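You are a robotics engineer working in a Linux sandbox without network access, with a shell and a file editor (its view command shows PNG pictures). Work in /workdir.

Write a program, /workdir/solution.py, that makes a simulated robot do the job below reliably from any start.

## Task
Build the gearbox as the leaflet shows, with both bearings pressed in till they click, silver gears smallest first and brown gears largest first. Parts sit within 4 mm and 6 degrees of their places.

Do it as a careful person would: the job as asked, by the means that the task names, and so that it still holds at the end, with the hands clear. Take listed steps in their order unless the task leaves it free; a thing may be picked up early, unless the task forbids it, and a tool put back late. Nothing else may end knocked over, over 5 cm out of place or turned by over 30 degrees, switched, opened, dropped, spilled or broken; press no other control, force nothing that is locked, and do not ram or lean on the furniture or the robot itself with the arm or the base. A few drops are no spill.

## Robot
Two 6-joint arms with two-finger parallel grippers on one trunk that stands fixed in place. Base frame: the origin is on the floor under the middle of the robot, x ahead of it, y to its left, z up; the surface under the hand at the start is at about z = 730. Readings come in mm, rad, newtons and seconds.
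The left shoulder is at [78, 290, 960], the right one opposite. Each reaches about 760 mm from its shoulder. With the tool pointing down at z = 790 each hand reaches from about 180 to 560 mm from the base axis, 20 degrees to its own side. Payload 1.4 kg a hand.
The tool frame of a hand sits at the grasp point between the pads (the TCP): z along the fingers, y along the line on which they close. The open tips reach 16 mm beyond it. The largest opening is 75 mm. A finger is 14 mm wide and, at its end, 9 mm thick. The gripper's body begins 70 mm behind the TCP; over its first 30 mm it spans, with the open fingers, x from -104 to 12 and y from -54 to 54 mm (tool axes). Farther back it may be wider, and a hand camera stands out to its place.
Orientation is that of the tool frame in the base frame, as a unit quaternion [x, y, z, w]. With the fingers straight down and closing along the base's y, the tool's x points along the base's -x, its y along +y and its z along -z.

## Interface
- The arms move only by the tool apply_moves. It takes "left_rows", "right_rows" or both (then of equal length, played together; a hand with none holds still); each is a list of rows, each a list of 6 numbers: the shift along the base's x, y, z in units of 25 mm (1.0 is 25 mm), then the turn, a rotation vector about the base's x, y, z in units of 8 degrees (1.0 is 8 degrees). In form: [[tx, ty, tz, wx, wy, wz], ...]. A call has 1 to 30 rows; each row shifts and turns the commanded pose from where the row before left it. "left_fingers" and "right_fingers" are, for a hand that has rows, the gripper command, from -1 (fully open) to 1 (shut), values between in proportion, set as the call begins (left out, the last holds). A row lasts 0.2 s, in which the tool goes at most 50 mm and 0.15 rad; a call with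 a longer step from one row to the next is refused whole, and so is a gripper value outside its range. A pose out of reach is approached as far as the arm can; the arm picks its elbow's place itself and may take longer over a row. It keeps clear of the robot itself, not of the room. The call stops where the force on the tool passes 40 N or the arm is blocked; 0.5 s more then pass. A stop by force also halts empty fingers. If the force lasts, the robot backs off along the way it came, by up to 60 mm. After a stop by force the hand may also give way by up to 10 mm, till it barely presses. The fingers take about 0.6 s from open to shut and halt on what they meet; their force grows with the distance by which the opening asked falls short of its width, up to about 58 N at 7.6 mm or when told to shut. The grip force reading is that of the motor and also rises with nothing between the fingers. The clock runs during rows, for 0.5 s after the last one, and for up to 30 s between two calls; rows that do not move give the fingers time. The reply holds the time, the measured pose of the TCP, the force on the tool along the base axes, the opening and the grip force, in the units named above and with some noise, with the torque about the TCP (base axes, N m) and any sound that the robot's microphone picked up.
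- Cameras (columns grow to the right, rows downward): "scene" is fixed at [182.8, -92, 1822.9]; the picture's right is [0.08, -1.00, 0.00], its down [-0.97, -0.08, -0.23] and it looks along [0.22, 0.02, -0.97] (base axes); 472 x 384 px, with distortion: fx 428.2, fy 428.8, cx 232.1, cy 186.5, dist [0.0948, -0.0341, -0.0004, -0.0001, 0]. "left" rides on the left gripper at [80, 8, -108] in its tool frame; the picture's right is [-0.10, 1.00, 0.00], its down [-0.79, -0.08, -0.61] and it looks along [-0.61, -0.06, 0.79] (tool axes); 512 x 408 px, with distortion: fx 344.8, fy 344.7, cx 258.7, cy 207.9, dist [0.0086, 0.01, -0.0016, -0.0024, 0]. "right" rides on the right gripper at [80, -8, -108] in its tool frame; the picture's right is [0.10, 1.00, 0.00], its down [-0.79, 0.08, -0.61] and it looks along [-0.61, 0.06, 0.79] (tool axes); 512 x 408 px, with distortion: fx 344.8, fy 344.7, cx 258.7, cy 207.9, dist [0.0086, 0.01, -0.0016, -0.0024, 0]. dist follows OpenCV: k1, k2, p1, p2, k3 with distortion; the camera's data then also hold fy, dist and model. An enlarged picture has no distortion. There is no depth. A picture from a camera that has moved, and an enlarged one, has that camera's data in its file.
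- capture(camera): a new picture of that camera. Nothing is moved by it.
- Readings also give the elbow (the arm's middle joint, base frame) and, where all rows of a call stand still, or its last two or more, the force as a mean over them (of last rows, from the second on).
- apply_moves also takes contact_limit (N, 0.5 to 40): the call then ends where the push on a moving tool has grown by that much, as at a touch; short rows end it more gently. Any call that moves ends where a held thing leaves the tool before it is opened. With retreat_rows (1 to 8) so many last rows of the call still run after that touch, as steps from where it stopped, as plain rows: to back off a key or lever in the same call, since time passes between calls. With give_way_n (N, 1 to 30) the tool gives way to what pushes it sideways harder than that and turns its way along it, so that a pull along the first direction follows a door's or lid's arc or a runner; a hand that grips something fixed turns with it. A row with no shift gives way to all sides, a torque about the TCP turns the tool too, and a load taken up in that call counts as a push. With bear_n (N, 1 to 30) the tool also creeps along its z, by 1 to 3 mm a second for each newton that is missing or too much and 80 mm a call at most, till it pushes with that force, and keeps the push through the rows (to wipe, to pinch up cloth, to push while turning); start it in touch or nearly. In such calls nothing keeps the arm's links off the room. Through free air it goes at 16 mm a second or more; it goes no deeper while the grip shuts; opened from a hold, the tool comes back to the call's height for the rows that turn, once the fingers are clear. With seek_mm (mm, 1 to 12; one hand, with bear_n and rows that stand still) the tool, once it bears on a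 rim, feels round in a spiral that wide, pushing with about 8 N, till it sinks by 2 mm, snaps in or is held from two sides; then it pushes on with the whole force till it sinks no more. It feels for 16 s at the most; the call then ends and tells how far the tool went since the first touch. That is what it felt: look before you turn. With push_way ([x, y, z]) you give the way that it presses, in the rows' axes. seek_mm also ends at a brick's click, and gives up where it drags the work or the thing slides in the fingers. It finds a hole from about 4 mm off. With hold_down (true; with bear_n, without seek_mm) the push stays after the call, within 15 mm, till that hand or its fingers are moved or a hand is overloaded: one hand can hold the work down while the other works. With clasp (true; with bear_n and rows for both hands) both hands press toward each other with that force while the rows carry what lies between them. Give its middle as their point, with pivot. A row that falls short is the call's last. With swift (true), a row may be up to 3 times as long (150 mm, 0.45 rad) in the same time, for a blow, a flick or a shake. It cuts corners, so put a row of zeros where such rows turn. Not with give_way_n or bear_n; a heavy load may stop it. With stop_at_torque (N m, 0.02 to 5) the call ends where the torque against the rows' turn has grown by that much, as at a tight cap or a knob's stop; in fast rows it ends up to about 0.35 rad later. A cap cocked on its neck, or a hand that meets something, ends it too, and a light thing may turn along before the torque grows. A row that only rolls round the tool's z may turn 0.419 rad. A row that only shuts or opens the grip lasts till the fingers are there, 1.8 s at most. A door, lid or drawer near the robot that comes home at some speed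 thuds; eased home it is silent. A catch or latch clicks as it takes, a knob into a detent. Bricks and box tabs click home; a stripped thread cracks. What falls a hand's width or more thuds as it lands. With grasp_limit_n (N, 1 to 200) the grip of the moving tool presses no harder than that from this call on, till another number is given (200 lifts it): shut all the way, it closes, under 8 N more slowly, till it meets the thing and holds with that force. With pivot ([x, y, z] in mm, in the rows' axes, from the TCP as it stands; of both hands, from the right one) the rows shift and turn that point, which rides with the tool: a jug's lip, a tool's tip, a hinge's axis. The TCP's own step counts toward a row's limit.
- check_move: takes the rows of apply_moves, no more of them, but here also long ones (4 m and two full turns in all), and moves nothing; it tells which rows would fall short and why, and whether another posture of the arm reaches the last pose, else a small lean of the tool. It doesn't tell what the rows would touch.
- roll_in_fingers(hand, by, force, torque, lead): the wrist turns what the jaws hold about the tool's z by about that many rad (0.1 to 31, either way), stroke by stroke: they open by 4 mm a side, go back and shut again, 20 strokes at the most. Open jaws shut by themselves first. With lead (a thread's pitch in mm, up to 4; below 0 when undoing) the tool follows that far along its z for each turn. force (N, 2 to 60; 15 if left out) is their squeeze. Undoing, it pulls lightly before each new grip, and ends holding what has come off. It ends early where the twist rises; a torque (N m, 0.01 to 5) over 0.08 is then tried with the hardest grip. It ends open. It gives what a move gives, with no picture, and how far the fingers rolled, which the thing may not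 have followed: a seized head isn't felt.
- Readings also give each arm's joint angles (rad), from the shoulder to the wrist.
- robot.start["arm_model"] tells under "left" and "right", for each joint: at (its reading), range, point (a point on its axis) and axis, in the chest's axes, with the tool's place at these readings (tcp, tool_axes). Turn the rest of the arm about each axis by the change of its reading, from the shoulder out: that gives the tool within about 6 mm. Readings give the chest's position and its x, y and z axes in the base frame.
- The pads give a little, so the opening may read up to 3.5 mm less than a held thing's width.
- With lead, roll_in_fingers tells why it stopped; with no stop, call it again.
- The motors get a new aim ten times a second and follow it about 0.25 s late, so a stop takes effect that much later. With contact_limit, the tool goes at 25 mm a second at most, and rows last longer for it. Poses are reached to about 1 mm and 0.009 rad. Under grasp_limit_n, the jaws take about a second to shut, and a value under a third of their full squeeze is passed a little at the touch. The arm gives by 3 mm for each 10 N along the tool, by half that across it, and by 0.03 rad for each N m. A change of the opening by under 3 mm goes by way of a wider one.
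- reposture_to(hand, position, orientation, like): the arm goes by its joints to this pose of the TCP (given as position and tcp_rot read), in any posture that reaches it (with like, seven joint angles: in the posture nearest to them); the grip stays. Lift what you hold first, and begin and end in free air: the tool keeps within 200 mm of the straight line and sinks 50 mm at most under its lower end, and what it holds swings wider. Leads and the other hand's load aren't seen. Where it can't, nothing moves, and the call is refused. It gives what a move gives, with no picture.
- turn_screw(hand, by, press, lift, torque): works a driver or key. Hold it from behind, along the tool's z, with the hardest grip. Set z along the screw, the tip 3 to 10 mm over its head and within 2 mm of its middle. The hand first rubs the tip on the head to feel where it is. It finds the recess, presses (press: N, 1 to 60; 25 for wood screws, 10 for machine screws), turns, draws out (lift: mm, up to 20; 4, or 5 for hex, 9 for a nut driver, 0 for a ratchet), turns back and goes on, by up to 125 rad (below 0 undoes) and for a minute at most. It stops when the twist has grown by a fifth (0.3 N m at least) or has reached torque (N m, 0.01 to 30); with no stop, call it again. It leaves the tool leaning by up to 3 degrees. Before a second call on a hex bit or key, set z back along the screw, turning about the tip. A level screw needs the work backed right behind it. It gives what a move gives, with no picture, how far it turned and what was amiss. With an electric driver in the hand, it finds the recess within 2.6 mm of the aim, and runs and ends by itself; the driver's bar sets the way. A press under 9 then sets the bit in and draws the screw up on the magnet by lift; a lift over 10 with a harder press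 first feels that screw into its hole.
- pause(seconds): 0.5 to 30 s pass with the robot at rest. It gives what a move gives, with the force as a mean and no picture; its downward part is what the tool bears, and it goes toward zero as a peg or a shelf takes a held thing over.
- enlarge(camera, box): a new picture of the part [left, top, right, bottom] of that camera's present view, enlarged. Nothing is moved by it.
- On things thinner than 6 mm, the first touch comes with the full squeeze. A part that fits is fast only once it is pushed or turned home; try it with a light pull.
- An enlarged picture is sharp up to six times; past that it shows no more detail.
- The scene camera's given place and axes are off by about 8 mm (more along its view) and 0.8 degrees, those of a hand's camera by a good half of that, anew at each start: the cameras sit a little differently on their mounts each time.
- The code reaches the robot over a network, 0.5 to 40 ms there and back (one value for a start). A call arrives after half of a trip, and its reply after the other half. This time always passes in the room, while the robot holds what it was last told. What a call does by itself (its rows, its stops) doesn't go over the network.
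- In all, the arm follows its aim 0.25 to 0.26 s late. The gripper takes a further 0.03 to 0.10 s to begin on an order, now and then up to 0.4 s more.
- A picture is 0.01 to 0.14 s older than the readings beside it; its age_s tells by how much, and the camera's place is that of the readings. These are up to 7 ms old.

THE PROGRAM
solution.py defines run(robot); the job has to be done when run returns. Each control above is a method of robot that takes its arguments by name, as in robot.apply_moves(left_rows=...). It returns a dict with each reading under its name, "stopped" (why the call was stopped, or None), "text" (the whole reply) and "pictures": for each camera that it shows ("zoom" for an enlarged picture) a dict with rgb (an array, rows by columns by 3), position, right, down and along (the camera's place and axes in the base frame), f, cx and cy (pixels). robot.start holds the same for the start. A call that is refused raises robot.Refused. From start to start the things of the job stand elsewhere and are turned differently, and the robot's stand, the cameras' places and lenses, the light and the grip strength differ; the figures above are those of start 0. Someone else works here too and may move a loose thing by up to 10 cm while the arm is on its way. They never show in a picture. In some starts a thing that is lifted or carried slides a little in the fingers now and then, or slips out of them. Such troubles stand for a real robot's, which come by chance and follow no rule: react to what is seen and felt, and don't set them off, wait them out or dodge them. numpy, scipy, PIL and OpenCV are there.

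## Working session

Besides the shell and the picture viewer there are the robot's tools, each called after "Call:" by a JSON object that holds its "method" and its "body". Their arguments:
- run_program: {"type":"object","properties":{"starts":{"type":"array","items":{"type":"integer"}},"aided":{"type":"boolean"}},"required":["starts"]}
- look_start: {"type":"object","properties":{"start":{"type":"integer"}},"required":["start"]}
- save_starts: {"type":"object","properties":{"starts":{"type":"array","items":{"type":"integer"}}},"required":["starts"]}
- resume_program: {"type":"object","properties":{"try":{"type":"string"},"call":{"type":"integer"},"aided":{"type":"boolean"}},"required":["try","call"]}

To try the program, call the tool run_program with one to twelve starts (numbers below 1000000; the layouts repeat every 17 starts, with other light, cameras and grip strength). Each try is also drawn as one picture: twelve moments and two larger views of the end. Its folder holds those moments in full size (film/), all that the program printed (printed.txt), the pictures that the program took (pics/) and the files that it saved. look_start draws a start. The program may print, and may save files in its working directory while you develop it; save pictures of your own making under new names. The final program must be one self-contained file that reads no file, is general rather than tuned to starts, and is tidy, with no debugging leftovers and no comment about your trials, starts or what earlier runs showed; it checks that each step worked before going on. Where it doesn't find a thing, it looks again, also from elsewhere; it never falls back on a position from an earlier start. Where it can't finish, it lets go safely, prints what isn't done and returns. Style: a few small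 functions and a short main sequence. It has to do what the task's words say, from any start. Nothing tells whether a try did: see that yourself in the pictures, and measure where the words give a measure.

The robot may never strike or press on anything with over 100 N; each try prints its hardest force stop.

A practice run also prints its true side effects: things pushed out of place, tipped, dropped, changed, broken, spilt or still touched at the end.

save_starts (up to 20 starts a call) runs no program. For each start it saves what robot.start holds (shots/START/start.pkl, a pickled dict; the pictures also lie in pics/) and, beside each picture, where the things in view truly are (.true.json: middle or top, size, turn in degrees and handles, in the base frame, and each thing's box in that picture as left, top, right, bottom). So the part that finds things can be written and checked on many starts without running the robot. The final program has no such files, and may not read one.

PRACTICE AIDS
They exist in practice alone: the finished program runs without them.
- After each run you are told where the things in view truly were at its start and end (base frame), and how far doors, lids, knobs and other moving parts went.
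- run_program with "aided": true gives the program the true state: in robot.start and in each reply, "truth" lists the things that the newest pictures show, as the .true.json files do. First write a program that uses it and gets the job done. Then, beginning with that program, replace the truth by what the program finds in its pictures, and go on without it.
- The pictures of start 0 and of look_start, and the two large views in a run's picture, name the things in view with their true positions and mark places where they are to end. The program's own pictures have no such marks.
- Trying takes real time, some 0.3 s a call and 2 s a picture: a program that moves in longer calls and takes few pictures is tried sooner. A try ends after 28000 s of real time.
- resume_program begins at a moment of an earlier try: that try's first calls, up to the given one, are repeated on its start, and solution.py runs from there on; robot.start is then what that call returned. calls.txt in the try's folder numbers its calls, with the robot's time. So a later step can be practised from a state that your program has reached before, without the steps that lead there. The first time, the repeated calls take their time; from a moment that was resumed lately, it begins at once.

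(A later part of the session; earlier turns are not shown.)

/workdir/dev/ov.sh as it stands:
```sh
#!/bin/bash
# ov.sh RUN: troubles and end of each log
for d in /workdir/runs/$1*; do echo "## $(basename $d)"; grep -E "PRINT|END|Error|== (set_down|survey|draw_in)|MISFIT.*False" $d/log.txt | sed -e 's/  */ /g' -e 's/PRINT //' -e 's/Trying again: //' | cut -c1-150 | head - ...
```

Call:
{"method": "run_program", "body": {"starts": [73,78,79,80,82,84,86,87,89,93,98,85]}}

```text
start 73: the program ran to its end; ended at 1230 s after 723 calls; force stops 0; side effects: none; picture: runs/041_start73/film.png
truly, at the start (base frame, mm): silver gear shaft middle [450.0, 55.0, 746.0], turned 74.0 degrees; small silver gear middle [250.0, 279.0, 736.0], turned 58.0 degrees; medium silver gear middle [301.0, -304.0, 736.0], turned 152.0 degrees; large silver gear middle [510.0, -290.0, 740.0], turned 103.0 degrees; brown gear shaft middle [311.0, -167.0, 777.0], turned -44.0 degrees; large brown gear middle [495.0, 92.0, 740.0], turned 114.0 degrees; medium brown gear middle [465.0, 172.0, 740.0], turned 60.0 degrees; small brown gear middle [487.0, -47.0, 740.0], turned 12.0 degrees; shaft bridge middle [231.0, -162.0, 736.0], turned 93.0 degrees; small red-sealed bearing middle [225.0, 203.0, 734.0], turned 145.0 degrees; large red-sealed bearing middle [226.0, 32.0, 736.0], turned -75.0 degrees; yellow bump stop middle [290.0, 430.0, 741.0], turned -90.0 degrees; black spring cap middle [390.0, 410.0, 739.0], turned -90.0 degrees; cork clutch disc middle [318.0, -485.0, 744.0], turned -90.0 degrees; spring collar middle [290.0, 660.0, 739.0], turned -90.0 degrees; red shock spring middle [460.0, 650.0, 787.0], turned -90.0 degrees
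truly, at the end (base frame, mm): silver gear shaft middle [325.0, -34.0, 782.0], turned 62.0 degrees; small silver gear middle [325.0, -33.0, 773.0], turned -75.0 degrees; medium silver gear middle [325.0, -34.0, 786.0], turned 179.0 degrees; large silver gear middle [325.0, -33.0, 799.0], turned 173.0 degrees; brown gear shaft middle [325.0, -76.0, 782.0], turned -54.0 degrees; large brown gear middle [325.0, -76.0, 773.0], turned 18.0 degrees; medium brown gear middle [325.0, -76.0, 786.0], turned 12.0 degrees; small brown gear middle [325.0, -76.0, 799.0], turned 15.0 degrees; shaft bridge middle [325.0, -55.0, 813.0], turned 90.0 degrees; small red-sealed bearing middle [325.0, -33.0, 760.0], turned 137.0 degrees; yellow bump stop middle [290.0, 430.0, 741.0], turned -90.0 degrees; cork clutch disc middle [318.0, -485.0, 744.0], turned -90.0 degrees; black spring cap middle [390.0, 410.0, 739.0], turned -90.0 degrees; spring collar middle [290.0, 660.0, 739.0], turned -90.0 degrees; cork clutch disc middle [318.0, -629.0, 744.0], turned -76.0 degrees; ribbed drain board middle [390.0, -557.0, 736.0], turned -90.0 degrees
fitted 11 loose False

start 78: the program ran to its end; ended at 1151 s after 676 calls; force stops 0; side effects: none; picture: runs/041_start78/film.png
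truly, at the start (base frame, mm): silver gear shaft middle [588.0, -52.0, 769.0], turned -160.0 degrees; small silver gear middle [361.0, 247.0, 736.0], turned 50.0 degrees; medium silver gear middle [375.0, -395.0, 736.0], turned -141.0 degrees; large silver gear middle [496.0, -194.0, 740.0], turned -9.0 degrees; brown gear shaft middle [441.0, -100.0, 746.0], turned -134.0 degrees; large brown gear middle [525.0, 26.0, 740.0], turned 151.0 degrees; medium brown gear middle [502.0, -111.0, 740.0], turned 153.0 degrees; small brown gear middle [416.0, -41.0, 740.0], turned 19.0 degrees; shaft bridge middle [263.0, -281.0, 736.0], turned -55.0 degrees; large red-sealed bearing middle [277.0, 120.0, 744.0], turned 142.0 degrees; yellow bump stop middle [290.0, 380.0, 741.0], turned -90.0 degrees; black spring cap middle [390.0, 360.0, 739.0], turned -90.0 degrees; red shock spring middle [460.0, 600.0, 787.0], turned -90.0 degrees; spring collar middle [290.0, 610.0, 739.0], turned -90.0 degrees; cork clutch disc middle [318.0, -535.0, 744.0], turned -90.0 degrees; shaft block middle [331.0, 97.0, 742.0], turned -95.0 degrees
truly, at the end (base frame, mm): silver gear shaft middle [325.0, -84.0, 782.0], turned -92.0 degrees; small silver gear middle [325.0, -83.0, 773.0], turned 146.0 degrees; medium silver gear middle [325.0, -83.0, 786.0], turned -81.0 degrees; large silver gear middle [325.0, -84.0, 799.0], turned 40.0 degrees; brown gear shaft middle [325.0, -127.0, 782.0], turned -78.0 degrees; large brown gear middle [325.0, -126.0, 773.0], turned 70.0 degrees; medium brown gear middle [325.0, -127.0, 786.0], turned -138.0 degrees; small brown gear middle [325.0, -127.0, 799.0], turned -48.0 degrees; shaft bridge middle [325.0, -105.0, 813.0], turned 90.0 degrees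; large red-sealed bearing middle [325.0, -127.0, 758.0], turned -119.0 degrees; yellow bump stop middle [290.0, 380.0, 741.0], turned -90.0 degrees; cork clutch disc middle [318.0, -535.0, 744.0], turned -90.0 degrees; spring collar middle [290.0, 610.0, 739.0], turned -90.0 degrees; black spring cap middle [390.0, 360.0, 739.0], turned -90.0 degrees; red shock spring middle [460.0, 600.0, 787.0], turned -90.0 degrees; ribbed drain board middle [390.0, -607.0, 736.0], turned -90.0 degrees
fitted 11 loose False

start 79: the program ran to its end; ended at 1507 s after 866 calls; force stops 0; side effects: none; picture: runs/041_start79/film.png
truly, at the start (base frame, mm): silver gear shaft middle [471.0, 53.0, 777.0], turned -177.0 degrees; small silver gear middle [377.0, -103.0, 736.0], turned -129.0 degrees; medium silver gear middle [446.0, -264.0, 736.0], turned 12.0 degrees; large silver gear middle [625.0, 104.0, 740.0], turned 18.0 degrees; brown gear shaft middle [397.0, 229.0, 742.0], turned 13.0 degrees; large brown gear middle [666.0, -8.0, 740.0], turned 22.0 degrees; medium brown gear middle [490.0, 278.0, 736.0], turned -83.0 degrees; small brown gear middle [757.0, -365.0, 736.0], turned 42.0 degrees; shaft bridge middle [452.0, -364.0, 736.0], turned 29.0 degrees; small red-sealed bearing middle [548.0, -31.0, 742.0], turned -102.0 degrees; large red-sealed bearing middle [629.0, 209.0, 736.0], turned 34.0 degrees; yellow bump stop middle [440.0, 380.0, 741.0], turned -90.0 degrees; spring collar middle [440.0, 610.0, 739.0], turned -90.0 degrees; black spring cap middle [540.0, 360.0, 739.0], turned -90.0 degrees; shaft block middle [444.0, 103.0, 742.0], turned -94.0 degrees
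truly, at the end (base frame, mm): silver gear shaft middle [475.0, -83.0, 782.0], turned 175.0 degrees; medium silver gear middle [475.0, -83.0, 786.0], turned -150.0 degrees; large silver gear middle [474.0, -83.0, 799.0], turned -29.0 degrees; brown gear shaft middle [475.0, -127.0, 782.0], turned -145.0 degrees; large brown gear middle [475.0, -127.0, 773.0], turned -7.0 degrees; medium brown gear middle [475.0, -127.0, 786.0], turned 134.0 degrees; small brown gear middle [475.0, -127.0, 799.0], turned 114.0 degrees; shaft bridge middle [475.0, -105.0, 813.0], turned 90.0 degrees; yellow bump stop middle [440.0, 380.0, 741.0], turned -90.0 degrees; spring collar middle [440.0, 610.0, 739.0], turned -90.0 degrees; cork clutch disc middle [468.0, -535.0, 744.0], turned -90.0 degrees; black spring cap middle [540.0, 360.0, 739.0], turned -90.0 degrees
fitted 11 loose False

start 80: the program ran to its end; ended at 941 s after 572 calls; force stops 0; side effects: none; picture: runs/041_start80/film.png
truly, at the start (base frame, mm): silver gear shaft middle [313.0, 171.0, 748.0], turned -3.0 degrees; small silver gear middle [631.0, -44.0, 736.0], turned -93.0 degrees; medium silver gear middle [632.0, -290.0, 736.0], turned -178.0 degrees; large silver gear middle [324.0, -149.0, 736.0], turned 152.0 degrees; brown gear shaft middle [389.0, -117.0, 777.0], turned -6.0 degrees; large brown gear middle [543.0, -34.0, 740.0], turned -175.0 degrees; medium brown gear middle [555.0, 221.0, 740.0], turned 128.0 degrees; small brown gear middle [575.0, -127.0, 740.0], turned 92.0 degrees; shaft bridge middle [365.0, -220.0, 736.0], turned -14.0 degrees; small red-sealed bearing middle [584.0, 313.0, 734.0], turned 3.0 degrees; large red-sealed bearing middle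 [433.0, 313.0, 736.0], turned -56.0 degrees; cork clutch disc middle [368.0, -435.0, 744.0], turned -90.0 degrees; cork clutch disc middle [368.0, -579.0, 744.0], turned -76.0 degrees; ribbed drain board middle [440.0, -507.0, 736.0], turned -90.0 degrees; shaft block middle [375.0, 203.0, 742.0], turned -90.0 degrees; cork clutch disc middle [512.0, -435.0, 744.0], turned -62.0 degrees
truly, at the end (base frame, mm): silver gear shaft middle [375.0, 17.0, 782.0], turned 6.0 degrees; small silver gear middle [375.0, 16.0, 773.0], turned -57.0 degrees; medium silver gear middle [375.0, 17.0, 786.0], turned -140.0 degrees; large silver gear middle [375.0, 17.0, 799.0], turned 132.0 degrees; brown gear shaft middle [375.0, -27.0, 782.0], turned 142.0 degrees; large brown gear middle [375.0, -27.0, 773.0], turned -173.0 degrees; medium brown gear middle [375.0, -27.0, 786.0], turned 4.0 degrees; small brown gear middle [375.0, -27.0, 799.0], turned 49.0 degrees; shaft bridge middle [375.0, -5.0, 813.0], turned 90.0 degrees; large red-sealed bearing middle [375.0, -26.0, 758.0], turned -8.0 degrees; yellow bump stop middle [340.0, 480.0, 741.0], turned -90.0 degrees; cork clutch disc middle [368.0, -435.0, 744.0], turned -90.0 degrees; cork clutch disc middle [368.0, -579.0, 744.0], turned -76.0 degrees; black spring cap middle [440.0, 460.0, 739.0], turned -90.0 degrees; ribbed drain board middle [440.0, -507.0, 736.0], turned -90.0 degrees; shaft block middle [378.0, 203.0, 742.0], turned -90.0 degrees
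fitted 11 loose False

start 82: the program ran to its end; ended at 1161 s after 698 calls; force stops 0; side effects: none; picture: runs/041_start82/film.png
truly, at the start (base frame, mm): silver gear shaft middle [430.0, -49.0, 747.0], turned -111.0 degrees; small silver gear middle [451.0, 245.0, 736.0], turned -95.0 degrees; medium silver gear middle [490.0, -226.0, 740.0], turned 37.0 degrees; large silver gear middle [257.0, -256.0, 736.0], turned -40.0 degrees; brown gear shaft middle [577.0, -16.0, 769.0], turned -147.0 degrees; large brown gear middle [499.0, 132.0, 740.0], turned -71.0 degrees; medium brown gear middle [226.0, 48.0, 736.0], turned -160.0 degrees; small brown gear middle [490.0, -65.0, 740.0], turned 154.0 degrees; shaft bridge middle [285.0, -189.0, 736.0], turned 177.0 degrees; small red-sealed bearing middle [413.0, -108.0, 738.0], turned -180.0 degrees; large red-sealed bearing middle [442.0, 307.0, 736.0], turned -88.0 degrees; shaft block middle [325.0, 153.0, 742.0], turned -90.0 degrees; long gear tray middle [509.0, -81.0, 735.0], turned -88.0 degrees; black spring cap middle [390.0, 410.0, 739.0], turned -90.0 degrees; cork clutch disc middle [318.0, -485.0, 744.0], turned -90.0 degrees; cork clutch disc middle [462.0, -485.0, 744.0], turned -62.0 degrees
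truly, at the end (base frame, mm): silver gear shaft middle [325.0, -33.0, 782.0], turned -2.0 degrees; small silver gear middle [325.0, -33.0, 773.0], turned -118.0 degrees; medium silver gear middle [325.0, -33.0, 786.0], turned 85.0 degrees; large silver gear middle [325.0, -33.0, 799.0], turned -13.0 degrees; brown gear shaft middle [325.0, -77.0, 782.0], turned -93.0 degrees; large brown gear middle [325.0, -76.0, 773.0], turned -173.0 degrees; medium brown gear middle [325.0, -77.0, 786.0], turned 2.0 degrees; small brown gear middle [325.0, -77.0, 799.0], turned 73.0 degrees; shaft bridge middle [325.0, -55.0, 813.0], turned -90.0 degrees; small red-sealed bearing middle [325.0, -33.0, 760.0], turned 133.0 degrees; large red-sealed bearing middle [325.0, -76.0, 758.0], turned 13.0 degrees; yellow bump stop middle [290.0, 430.0, 741.0], turned -90.0 degrees; cork clutch disc middle [318.0, -485.0, 744.0], turned -90.0 degrees; black spring cap middle [390.0, 410.0, 739.0], turned -90.0 degrees; spring collar middle [290.0, 660.0, 739.0], turned -90.0 degrees; cork clutch disc middle [318.0, -629.0, 744.0], turned -76.0 degrees
fitted 11 loose False

start 84: the program ran to its end; ended at 957 s after 581 calls; force stops 0; side effects: none; picture: runs/041_start84/film.png
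truly, at the start (base frame, mm): silver gear shaft middle [398.0, -43.0, 777.0], turned 74.0 degrees; small silver gear middle [289.0, 252.0, 736.0], turned 20.0 degrees; medium silver gear middle [606.0, -402.0, 736.0], turned 71.0 degrees; large silver gear middle [475.0, -140.0, 740.0], turned -79.0 degrees; brown gear shaft middle [229.0, 81.0, 769.0], turned 146.0 degrees; large brown gear middle [493.0, -244.0, 740.0], turned 178.0 degrees; medium brown gear middle [411.0, 238.0, 736.0], turned -134.0 degrees; small brown gear middle [350.0, -353.0, 736.0], turned -124.0 degrees; shaft bridge middle [238.0, -276.0, 736.0], turned 101.0 degrees; small red-sealed bearing middle [478.0, -52.0, 738.0], turned -173.0 degrees; large red-sealed bearing middle [235.0, -28.0, 741.0], turned -145.0 degrees; shaft block middle [325.0, 103.0, 742.0], turned -90.0 degrees; long gear tray middle [495.0, -105.0, 735.0], turned -90.0 degrees; cork clutch disc middle [318.0, -535.0, 744.0], turned -90.0 degrees; black spring cap middle [390.0, 360.0, 739.0], turned -90.0 degrees; cork clutch disc middle [462.0, -535.0, 744.0], turned -62.0 degrees
truly, at the end (base frame, mm): silver gear shaft middle [325.0, -83.0, 782.0], turned 9.0 degrees; small silver gear middle [324.0, -83.0, 773.0], turned 66.0 degrees; medium silver gear middle [324.0, -83.0, 786.0], turned 125.0 degrees; large silver gear middle [325.0, -83.0, 799.0], turned -45.0 degrees; brown gear shaft middle [325.0, -127.0, 782.0], turned 130.0 degrees; large brown gear middle [325.0, -127.0, 773.0], turned -111.0 degrees; medium brown gear middle [325.0, -126.0, 786.0], turned 180.0 degrees; small brown gear middle [325.0, -127.0, 799.0], turned -47.0 degrees; shaft bridge middle [325.0, -105.0, 813.0], turned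 -90.0 degrees; small red-sealed bearing middle [325.0, -83.0, 760.0], turned 143.0 degrees; large red-sealed bearing middle [325.0, -127.0, 758.0], turned -131.0 degrees; cork clutch disc middle [318.0, -535.0, 744.0], turned -90.0 degrees; red shock spring middle [460.0, 600.0, 787.0], turned -90.0 degrees; cork clutch disc middle [318.0, -679.0, 744.0], turned -76.0 degrees; ribbed drain board middle [390.0, -607.0, 736.0], turned -90.0 degrees; cork clutch disc middle [462.0, -535.0, 744.0], turned -62.0 degrees
fitted 11 loose False

start 86: the program ran to its end; ended at 941 s after 584 calls; force stops 0; side effects: none; picture: runs/041_start86/film.png
truly, at the start (base frame, mm): silver gear shaft middle [579.0, 238.0, 769.0], turned 160.0 degrees; small silver gear middle [599.0, -205.0, 740.0], turned 18.0 degrees; medium silver gear middle [402.0, -403.0, 736.0], turned 132.0 degrees; large silver gear middle [263.0, -129.0, 736.0], turned 61.0 degrees; brown gear shaft middle [298.0, 59.0, 777.0], turned -49.0 degrees; large brown gear middle [445.0, -287.0, 736.0], turned 39.0 degrees; medium brown gear middle [568.0, -116.0, 740.0], turned -7.0 degrees; small brown gear middle [599.0, -332.0, 740.0], turned 170.0 degrees; shaft bridge middle [301.0, -339.0, 736.0], turned 121.0 degrees; small red-sealed bearing middle [470.0, 112.0, 734.0], turned 84.0 degrees; large red-sealed bearing middle [260.0, -23.0, 736.0], turned 167.0 degrees; shaft block middle [375.0, 103.0, 742.0], turned -90.0 degrees; long gear tray middle [560.0, -120.0, 735.0], turned -89.0 degrees; cork clutch disc middle [368.0, -535.0, 744.0], turned -90.0 degrees; black spring cap middle [440.0, 360.0, 739.0], turned -90.0 degrees; cork clutch disc middle [512.0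, -535.0, 744.0], turned -62.0 degrees
truly, at the end (base frame, mm): silver gear shaft middle [375.0, -83.0, 782.0], turned 50.0 degrees; medium silver gear middle [375.0, -84.0, 786.0], turned -163.0 degrees; large silver gear middle [375.0, -84.0, 799.0], turned 79.0 degrees; brown gear shaft middle [375.0, -127.0, 782.0], turned -78.0 degrees; large brown gear middle [375.0, -127.0, 773.0], turned -18.0 degrees; medium brown gear middle [375.0, -127.0, 786.0], turned -75.0 degrees; small brown gear middle [376.0, -127.0, 799.0], turned -115.0 degrees; shaft bridge middle [375.0, -105.0, 813.0], turned -90.0 degrees; small red-sealed bearing middle [375.0, -83.0, 760.0], turned 5.0 degrees; large red-sealed bearing middle [375.0, -127.0, 758.0], turned -104.0 degrees; cork clutch disc middle [368.0, -535.0, 744.0], turned -90.0 degrees; black spring cap middle [440.0, 360.0, 739.0], turned -90.0 degrees; cork clutch disc middle [368.0, -679.0, 744.0], turned -76.0 degrees; ribbed drain board middle [440.0, -607.0, 736.0], turned -90.0 degrees; cork clutch disc middle [512.0, -535.0, 744.0], turned -62.0 degrees
fitted 11 loose False

start 87: the program ran to its end; ended at 948 s after 570 calls; force stops 0; side effects: none; picture: runs/041_start87/film.png
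truly, at the start (base frame, mm): silver gear shaft middle [422.0, 342.0, 769.0], turned 71.0 degrees; small silver gear middle [527.0, 212.0, 740.0], turned 144.0 degrees; medium silver gear middle [381.0, -83.0, 736.0], turned 148.0 degrees; large silver gear middle [227.0, 121.0, 736.0], turned 13.0 degrees; brown gear shaft middle [319.0, 325.0, 777.0], turned -7.0 degrees; large brown gear middle [500.0, 86.0, 740.0], turned 68.0 degrees; medium brown gear middle [484.0, 307.0, 740.0], turned -9.0 degrees; small brown gear middle [574.0, -20.0, 736.0], turned 52.0 degrees; shaft bridge middle [248.0, -149.0, 736.0], turned -90.0 degrees; small red-sealed bearing middle [489.0, 427.0, 734.0], turned -154.0 degrees; large red-sealed bearing middle [411.0, 141.0, 741.0], turned -100.0 degrees; shaft block middle [304.0, 337.0, 742.0], turned -98.0 degrees; long gear tray middle [495.0, 95.0, 735.0], turned -90.0 degrees; black spring cap middle [390.0, 560.0, 739.0], turned -90.0 degrees; cork clutch disc middle [318.0, -335.0, 744.0], turned -90.0 degrees; yellow bump stop middle [290.0, 580.0, 741.0], turned -90.0 degrees
truly, at the end (base frame, mm): silver gear shaft middle [325.0, 117.0, 782.0], turned -40.0 degrees; small silver gear middle [325.0, 117.0, 773.0], turned 52.0 degrees; medium silver gear middle [325.0, 117.0, 786.0], turned 139.0 degrees; large silver gear middle [325.0, 116.0, 799.0], turned -95.0 degrees; brown gear shaft middle [325.0, 74.0, 782.0], turned -114.0 degrees; large brown gear middle [325.0, 74.0, 773.0], turned -45.0 degrees; medium brown gear middle [325.0, 73.0, 786.0], turned -120.0 degrees; small brown gear middle [325.0, 74.0, 799.0], turned 96.0 degrees; shaft bridge middle [325.0, 96.0, 813.0], turned -90.0 degrees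; small red-sealed bearing middle [325.0, 117.0, 760.0], turned 102.0 degrees; large red-sealed bearing middle [325.0, 74.0, 758.0], turned -45.0 degrees; cork clutch disc middle [318.0, -479.0, 744.0], turned -76.0 degrees; cork clutch disc middle [318.0, -335.0, 744.0], turned -90.0 degrees; yellow bump stop middle [290.0, 580.0, 741.0], turned -90.0 degrees; shaft block middle [304.0, 337.0, 742.0], turned -98.0 degrees; ribbed drain board middle [390.0, -407.0, 736.0], turned -90.0 degrees
fitted 11 loose False

start 89: the program ran to its end; ended at 1052 s after 625 calls; force stops 0; side effects: none; picture: runs/041_start89/film.png
truly, at the start (base frame, mm): silver gear shaft middle [579.0, 237.0, 769.0], turned -79.0 degrees; small silver gear middle [580.0, 32.0, 736.0], turned 117.0 degrees; medium silver gear middle [475.0, -135.0, 740.0], turned -71.0 degrees; large silver gear middle [414.0, 11.0, 740.0], turned 16.0 degrees; brown gear shaft middle [338.0, 275.0, 777.0], turned -16.0 degrees; large brown gear middle [495.0, 90.0, 740.0], turned -52.0 degrees; medium brown gear middle [220.0, 88.0, 736.0], turned 77.0 degrees; small brown gear middle [490.0, -46.0, 740.0], turned -26.0 degrees; shaft bridge middle [327.0, -198.0, 736.0], turned -73.0 degrees; small red-sealed bearing middle [440.0, 254.0, 744.0], turned 87.0 degrees; large red-sealed bearing middle [503.0, 365.0, 736.0], turned 50.0 degrees; cork clutch disc middle [318.0, -385.0, 744.0], turned -90.0 degrees; cork clutch disc middle [318.0, -529.0, 744.0], turned -76.0 degrees; ribbed drain board middle [390.0, -457.0, 736.0], turned -90.0 degrees; shaft block middle [329.0, 238.0, 742.0], turned -90.0 degrees; cork clutch disc middle [462.0, -385.0, 744.0], turned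 -62.0 degrees
truly, at the end (base frame, mm): silver gear shaft middle [325.0, 67.0, 782.0], turned 179.0 degrees; small silver gear middle [325.0, 66.0, 773.0], turned 8.0 degrees; medium silver gear middle [325.0, 67.0, 786.0], turned 30.0 degrees; large silver gear middle [325.0, 67.0, 799.0], turned -92.0 degrees; brown gear shaft middle [325.0, 24.0, 782.0], turned -67.0 degrees; large brown gear middle [325.0, 24.0, 773.0], turned -68.0 degrees; medium brown gear middle [325.0, 24.0, 786.0], turned -52.0 degrees; small brown gear middle [325.0, 24.0, 799.0], turned -114.0 degrees; shaft bridge middle [325.0, 45.0, 813.0], turned 90.0 degrees; small red-sealed bearing middle [325.0, 67.0, 760.0], turned 4.0 degrees; large red-sealed bearing middle [325.0, 24.0, 758.0], turned 94.0 degrees; yellow bump stop middle [290.0, 530.0, 741.0], turned -90.0 degrees; cork clutch disc middle [318.0, -385.0, 744.0], turned -90.0 degrees; cork clutch disc middle [318.0, -529.0, 744.0], turned -76.0 degrees; black spring cap middle [390.0, 510.0, 739.0], turned -90.0 degrees; ribbed drain board middle [390.0, -457.0, 736.0], turned -90.0 degrees
fitted 11 loose False

start 93: the program ran to its end; ended at 1035 s after 606 calls; force stops 0; side effects: none; picture: runs/041_start93/film.png
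truly, at the start (base frame, mm): silver gear shaft middle [461.0, 260.0, 769.0], turned -103.0 degrees; small silver gear middle [508.0, 276.0, 736.0], turned 102.0 degrees; medium silver gear middle [724.0, -264.0, 736.0], turned -143.0 degrees; large silver gear middle [461.0, -186.0, 740.0], turned -59.0 degrees; brown gear shaft middle [474.0, 328.0, 769.0], turned -106.0 degrees; large brown gear middle [597.0, -65.0, 740.0], turned 151.0 degrees; medium brown gear middle [591.0, -148.0, 740.0], turned 124.0 degrees; small brown gear middle [575.0, 79.0, 740.0], turned -6.0 degrees; shaft bridge middle [401.0, -289.0, 736.0], turned -12.0 degrees; small red-sealed bearing middle [427.0, 199.0, 742.0], turned -19.0 degrees; large red-sealed bearing middle [351.0, -188.0, 740.0], turned 45.0 degrees; yellow bump stop middle [390.0, 430.0, 741.0], turned -90.0 degrees; black spring cap middle [490.0, 410.0, 739.0], turned -90.0 degrees; spring collar middle [390.0, 660.0, 739.0], turned -90.0 degrees; long gear tray middle [595.0, -55.0, 735.0], turned -90.0 degrees; red shock spring middle [560.0, 650.0, 787.0], turned -90.0 degrees
truly, at the end (base frame, mm): silver gear shaft middle [425.0, -33.0, 782.0], turned 162.0 degrees; medium silver gear middle [425.0, -33.0, 786.0], turned 0.0 degrees; large silver gear middle [425.0, -33.0, 799.0], turned 129.0 degrees; brown gear shaft middle [425.0, -77.0, 782.0], turned -179.0 degrees; large brown gear middle [425.0, -76.0, 773.0], turned 167.0 degrees; medium brown gear middle [425.0, -77.0, 786.0], turned 43.0 degrees; small brown gear middle [425.0, -76.0, 799.0], turned -14.0 degrees; shaft bridge middle [424.0, -55.0, 813.0], turned 90.0 degrees; small red-sealed bearing middle [425.0, -33.0, 760.0], turned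 -87.0 degrees; yellow bump stop middle [390.0, 430.0, 741.0], turned -90.0 degrees; cork clutch disc middle [418.0, -485.0, 744.0], turned -90.0 degrees; cork clutch disc middle [418.0, -629.0, 744.0], turned -76.0 degrees; black spring cap middle [490.0, 410.0, 739.0], turned -90.0 degrees; spring collar middle [390.0, 660.0, 739.0], turned -90.0 degrees; ribbed drain board middle [490.0, -557.0, 736.0], turned -90.0 degrees; cork clutch disc middle [562.0, -485.0, 744.0], turned -62.0 degrees
fitted 11 loose False

start 98: the program ran to its end; ended at 1158 s after 678 calls; force stops 0; side effects: none; picture: runs/041_start98/film.png
truly, at the start (base frame, mm): silver gear shaft middle [433.0, 76.0, 769.0], turned 151.0 degrees; small silver gear middle [315.0, 0.0, 736.0], turned -7.0 degrees; medium silver gear middle [718.0, -234.0, 736.0], turned -99.0 degrees; large silver gear middle [604.0, 148.0, 740.0], turned -20.0 degrees; brown gear shaft middle [675.0, 78.0, 769.0], turned -100.0 degrees; large brown gear middle [596.0, -10.0, 740.0], turned -52.0 degrees; medium brown gear middle [647.0, 267.0, 736.0], turned -106.0 degrees; small brown gear middle [520.0, -136.0, 736.0], turned 86.0 degrees; shaft bridge middle [389.0, -289.0, 736.0], turned 125.0 degrees; small red-sealed bearing middle [291.0, 87.0, 734.0], turned -126.0 degrees; large red-sealed bearing middle [350.0, 209.0, 744.0], turned -104.0 degrees; shaft block middle [417.0, 182.0, 742.0], turned -100.0 degrees; yellow bump stop middle [390.0, 430.0, 741.0], turned -90.0 degrees; long gear tray middle [596.0, -55.0, 735.0], turned -90.0 degrees; black spring cap middle [490.0, 410.0, 739.0], turned -90.0 degrees; cork clutch disc middle [418.0, -485.0, 744.0], turned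 -90.0 degrees
truly, at the end (base frame, mm): silver gear shaft middle [425.0, -33.0, 782.0], turned 2.0 degrees; small silver gear middle [425.0, -33.0, 773.0], turned 59.0 degrees; medium silver gear middle [425.0, -34.0, 786.0], turned 45.0 degrees; large silver gear middle [425.0, -34.0, 799.0], turned -105.0 degrees; brown gear shaft middle [425.0, -77.0, 782.0], turned -152.0 degrees; large brown gear middle [424.0, -77.0, 773.0], turned -55.0 degrees; medium brown gear middle [425.0, -76.0, 786.0], turned 154.0 degrees; small brown gear middle [425.0, -76.0, 799.0], turned 29.0 degrees; shaft bridge middle [425.0, -55.0, 813.0], turned -90.0 degrees; small red-sealed bearing middle [425.0, -33.0, 760.0], turned -138.0 degrees; large red-sealed bearing middle [425.0, -76.0, 758.0], turned -115.0 degrees; yellow bump stop middle [390.0, 430.0, 741.0], turned -90.0 degrees; cork clutch disc middle [418.0, -485.0, 744.0], turned -90.0 degrees; spring collar middle [390.0, 660.0, 739.0], turned -90.0 degrees; black spring cap middle [490.0, 410.0, 739.0], turned -90.0 degrees; cork clutch disc middle [418.0, -629.0, 744.0], turned -76.0 degrees
fitted 11 loose False

start 85: the program ran to its end; ended at 1012 s after 605 calls; force stops 0; side effects: none; picture: runs/041_start85/film.png
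truly, at the start (base frame, mm): silver gear shaft middle [324.0, 161.0, 777.0], turned -79.0 degrees; small silver gear middle [271.0, -85.0, 736.0], turned -106.0 degrees; medium silver gear middle [510.0, -319.0, 736.0], turned 180.0 degrees; large silver gear middle [555.0, -241.0, 740.0], turned -61.0 degrees; brown gear shaft middle [272.0, 164.0, 769.0], turned -168.0 degrees; large brown gear middle [554.0, 60.0, 740.0], turned -5.0 degrees; medium brown gear middle [606.0, 319.0, 736.0], turned -103.0 degrees; small brown gear middle [338.0, -251.0, 736.0], turned -164.0 degrees; shaft bridge middle [420.0, -231.0, 736.0], turned -89.0 degrees; small red-sealed bearing middle [633.0, 134.0, 734.0], turned -151.0 degrees; large red-sealed bearing middle [538.0, 134.0, 740.0], turned 179.0 degrees; shaft block middle [376.0, 202.0, 742.0], turned -91.0 degrees; long gear tray middle [545.0, -5.0, 735.0], turned -90.0 degrees; black spring cap middle [440.0, 460.0, 739.0], turned -90.0 degrees
truly, at the end (base frame, mm): silver gear shaft middle [375.0, 17.0, 782.0], turned -177.0 degrees; small silver gear middle [375.0, 17.0, 773.0], turned -44.0 degrees; medium silver gear middle [375.0, 17.0, 786.0], turned -140.0 degrees; large silver gear middle [375.0, 16.0, 799.0], turned -50.0 degrees; brown gear shaft middle [375.0, -26.0, 782.0], turned 172.0 degrees; large brown gear middle [375.0, -26.0, 773.0], turned -99.0 degrees; medium brown gear middle [375.0, -26.0, 786.0], turned 124.0 degrees; small brown gear middle [375.0, -27.0, 799.0], turned -100.0 degrees; shaft bridge middle [375.0, -5.0, 813.0], turned -90.0 degrees; small red-sealed bearing middle [375.0, 17.0, 760.0], turned 65.0 degrees; large red-sealed bearing middle [375.0, -26.0, 758.0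], turned 159.0 degrees; cork clutch disc middle [368.0, -435.0, 744.0], turned -90.0 degrees; yellow bump stop middle [340.0, 480.0, 741.0], turned -90.0 degrees; cork clutch disc middle [368.0, -579.0, 744.0], turned -76.0 degrees; black spring cap middle [440.0, 460.0, 739.0], turned -90.0 degrees; ribbed drain board middle [440.0, -507.0, 736.0], turned -90.0 degrees
fitted 11 loose False
```

```bash
cd /workdir; ls; cp -r src src_041; wc -l src/*; cd dev; ./ov.sh 041
```

```text
dev
pics
runs
shots
solution.py
src
src_024
src_029
src_031
src_033
src_038
src_039
start0
   88 src/a_head.py
  361 src/b_models.py
  222 src/c_vision.py
  274 src/d_arm.py
  213 src/e_bench.py
  155 src/f_plan.py
  329 src/g_skills.py
 1642 total
## 041_start73
 63.2 == survey
 374.1 == set_down left calls 219
 440.9 == set_down left calls 255
 688.5 the small silver gear is not where it should be.
 688.5 == survey
 801.5 the fingers did not shut on the medium brown gear alone.
1071.7 == set_down right calls 641
1144.3 the bridge is not where it should be.
1148.2 == survey
1220.8 The gearbox is built.
1229.6 END real 1732 cpu 203 calls 723 fitted 11 clicks 2 housing [336.2 -70.3 730. ]
## 041_start78
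 60.8 == survey
 285.3 the small bearing did not go in.
 290.8 == set_down left calls 158
 630.9 == set_down right calls 346
1143.0 The gearbox is built.
1150.5 END real 1748 cpu 184 calls 676 fitted 11 clicks 2 housing [ 314.6 -124.9 730. ]
## 041_start79
 60.1 == survey
 275.9 == set_down right calls 163
 635.4 == set_down left calls 356
 702.1 == set_down left calls 391
 833.2 == set_down left calls 463
 936.1 the large brown gear is not where it should be.
1173.1 == draw_in small brown gear calls 683
1248.7 == set_down right calls 718
1498.9 The gearbox is built.
1507.2 END real 2095 cpu 236 calls 866 fitted 11 clicks 2 housing [ 484.6 -137.7 730. ]
## 041_start80
 60.9 == survey
 615.6 the medium brown gear is not where it should be.
 621.0 == survey
 931.8 The gearbox is built.
 940.5 END real 1376 cpu 155 calls 572 fitted 11 clicks 2 housing [368.7 -0.9 730. ]
## 041_start82
 65.3 == survey
 205.8 == set_down left calls 131
 287.7 == set_down right calls 175
 555.0 == set_down right calls 317
1153.3 The gearbox is built.
1161.0 END real 1657 cpu 184 calls 698 fitted 11 clicks 2 housing [314.6 -65. 730. ]
## 041_start84
 60.1 == survey
 284.1 == set_down right calls 172
 949.4 The gearbox is built.
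 956.9 END real 1414 cpu 154 calls 581 fitted 11 clicks 2 housing [ 341.5 -112.8 730. ]
## 041_start85
 61.7 == survey
 182.7 == set_down left calls 115
1004.4 The gearbox is built.
1012.1 END real 1452 cpu 150 calls 605 fitted 11 clicks 2 housing [369.9 -10.8 730. ]
## 041_start86
 60.8 == survey
 932.9 The gearbox is built.
 941.2 END real 1481 cpu 155 calls 584 fitted 11 clicks 2 housing [ 369.2 -118.5 730. ]
## 041_start87
 64.5 == survey
 193.8 == set_down right calls 122
 939.2 The gearbox is built.
 948.0 END real 1467 cpu 159 calls 570 fitted 11 clicks 2 housing [318.3 88.5 730. ]
## 041_start89
 62.5 == survey
 201.7 the fingers did not get down round the medium brown gear.
 268.4 == set_down right calls 158
1043.4 The gearbox is built.
1051.9 END real 1528 cpu 173 calls 625 fitted 11 clicks 2 housing [343.7 12.1 730. ]
## 041_start93
 61.1 == survey
 179.7 the fingers did not get down round the small bearing.
 750.6 == set_down right calls 443
1027.1 The gearbox is built.
1034.7 END real 1495 cpu 160 calls 606 fitted 11 clicks 2 housing [424.7 -40.5 730. ]
## 041_start98
 62.9 == survey
 170.2 the small bearing is not where it should be.
 175.9 == survey
 286.8 MISFIT small bearing False [-1.9 0.8 4.2] 7.2
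 517.0 == set_down left calls 295
 860.6 == set_down right calls 491
1150.2 The gearbox is built.
1157.7 END real 1702 cpu 178 calls 678 fitted 11 clicks 2 housing [422.6 -61.3 730. ]
```

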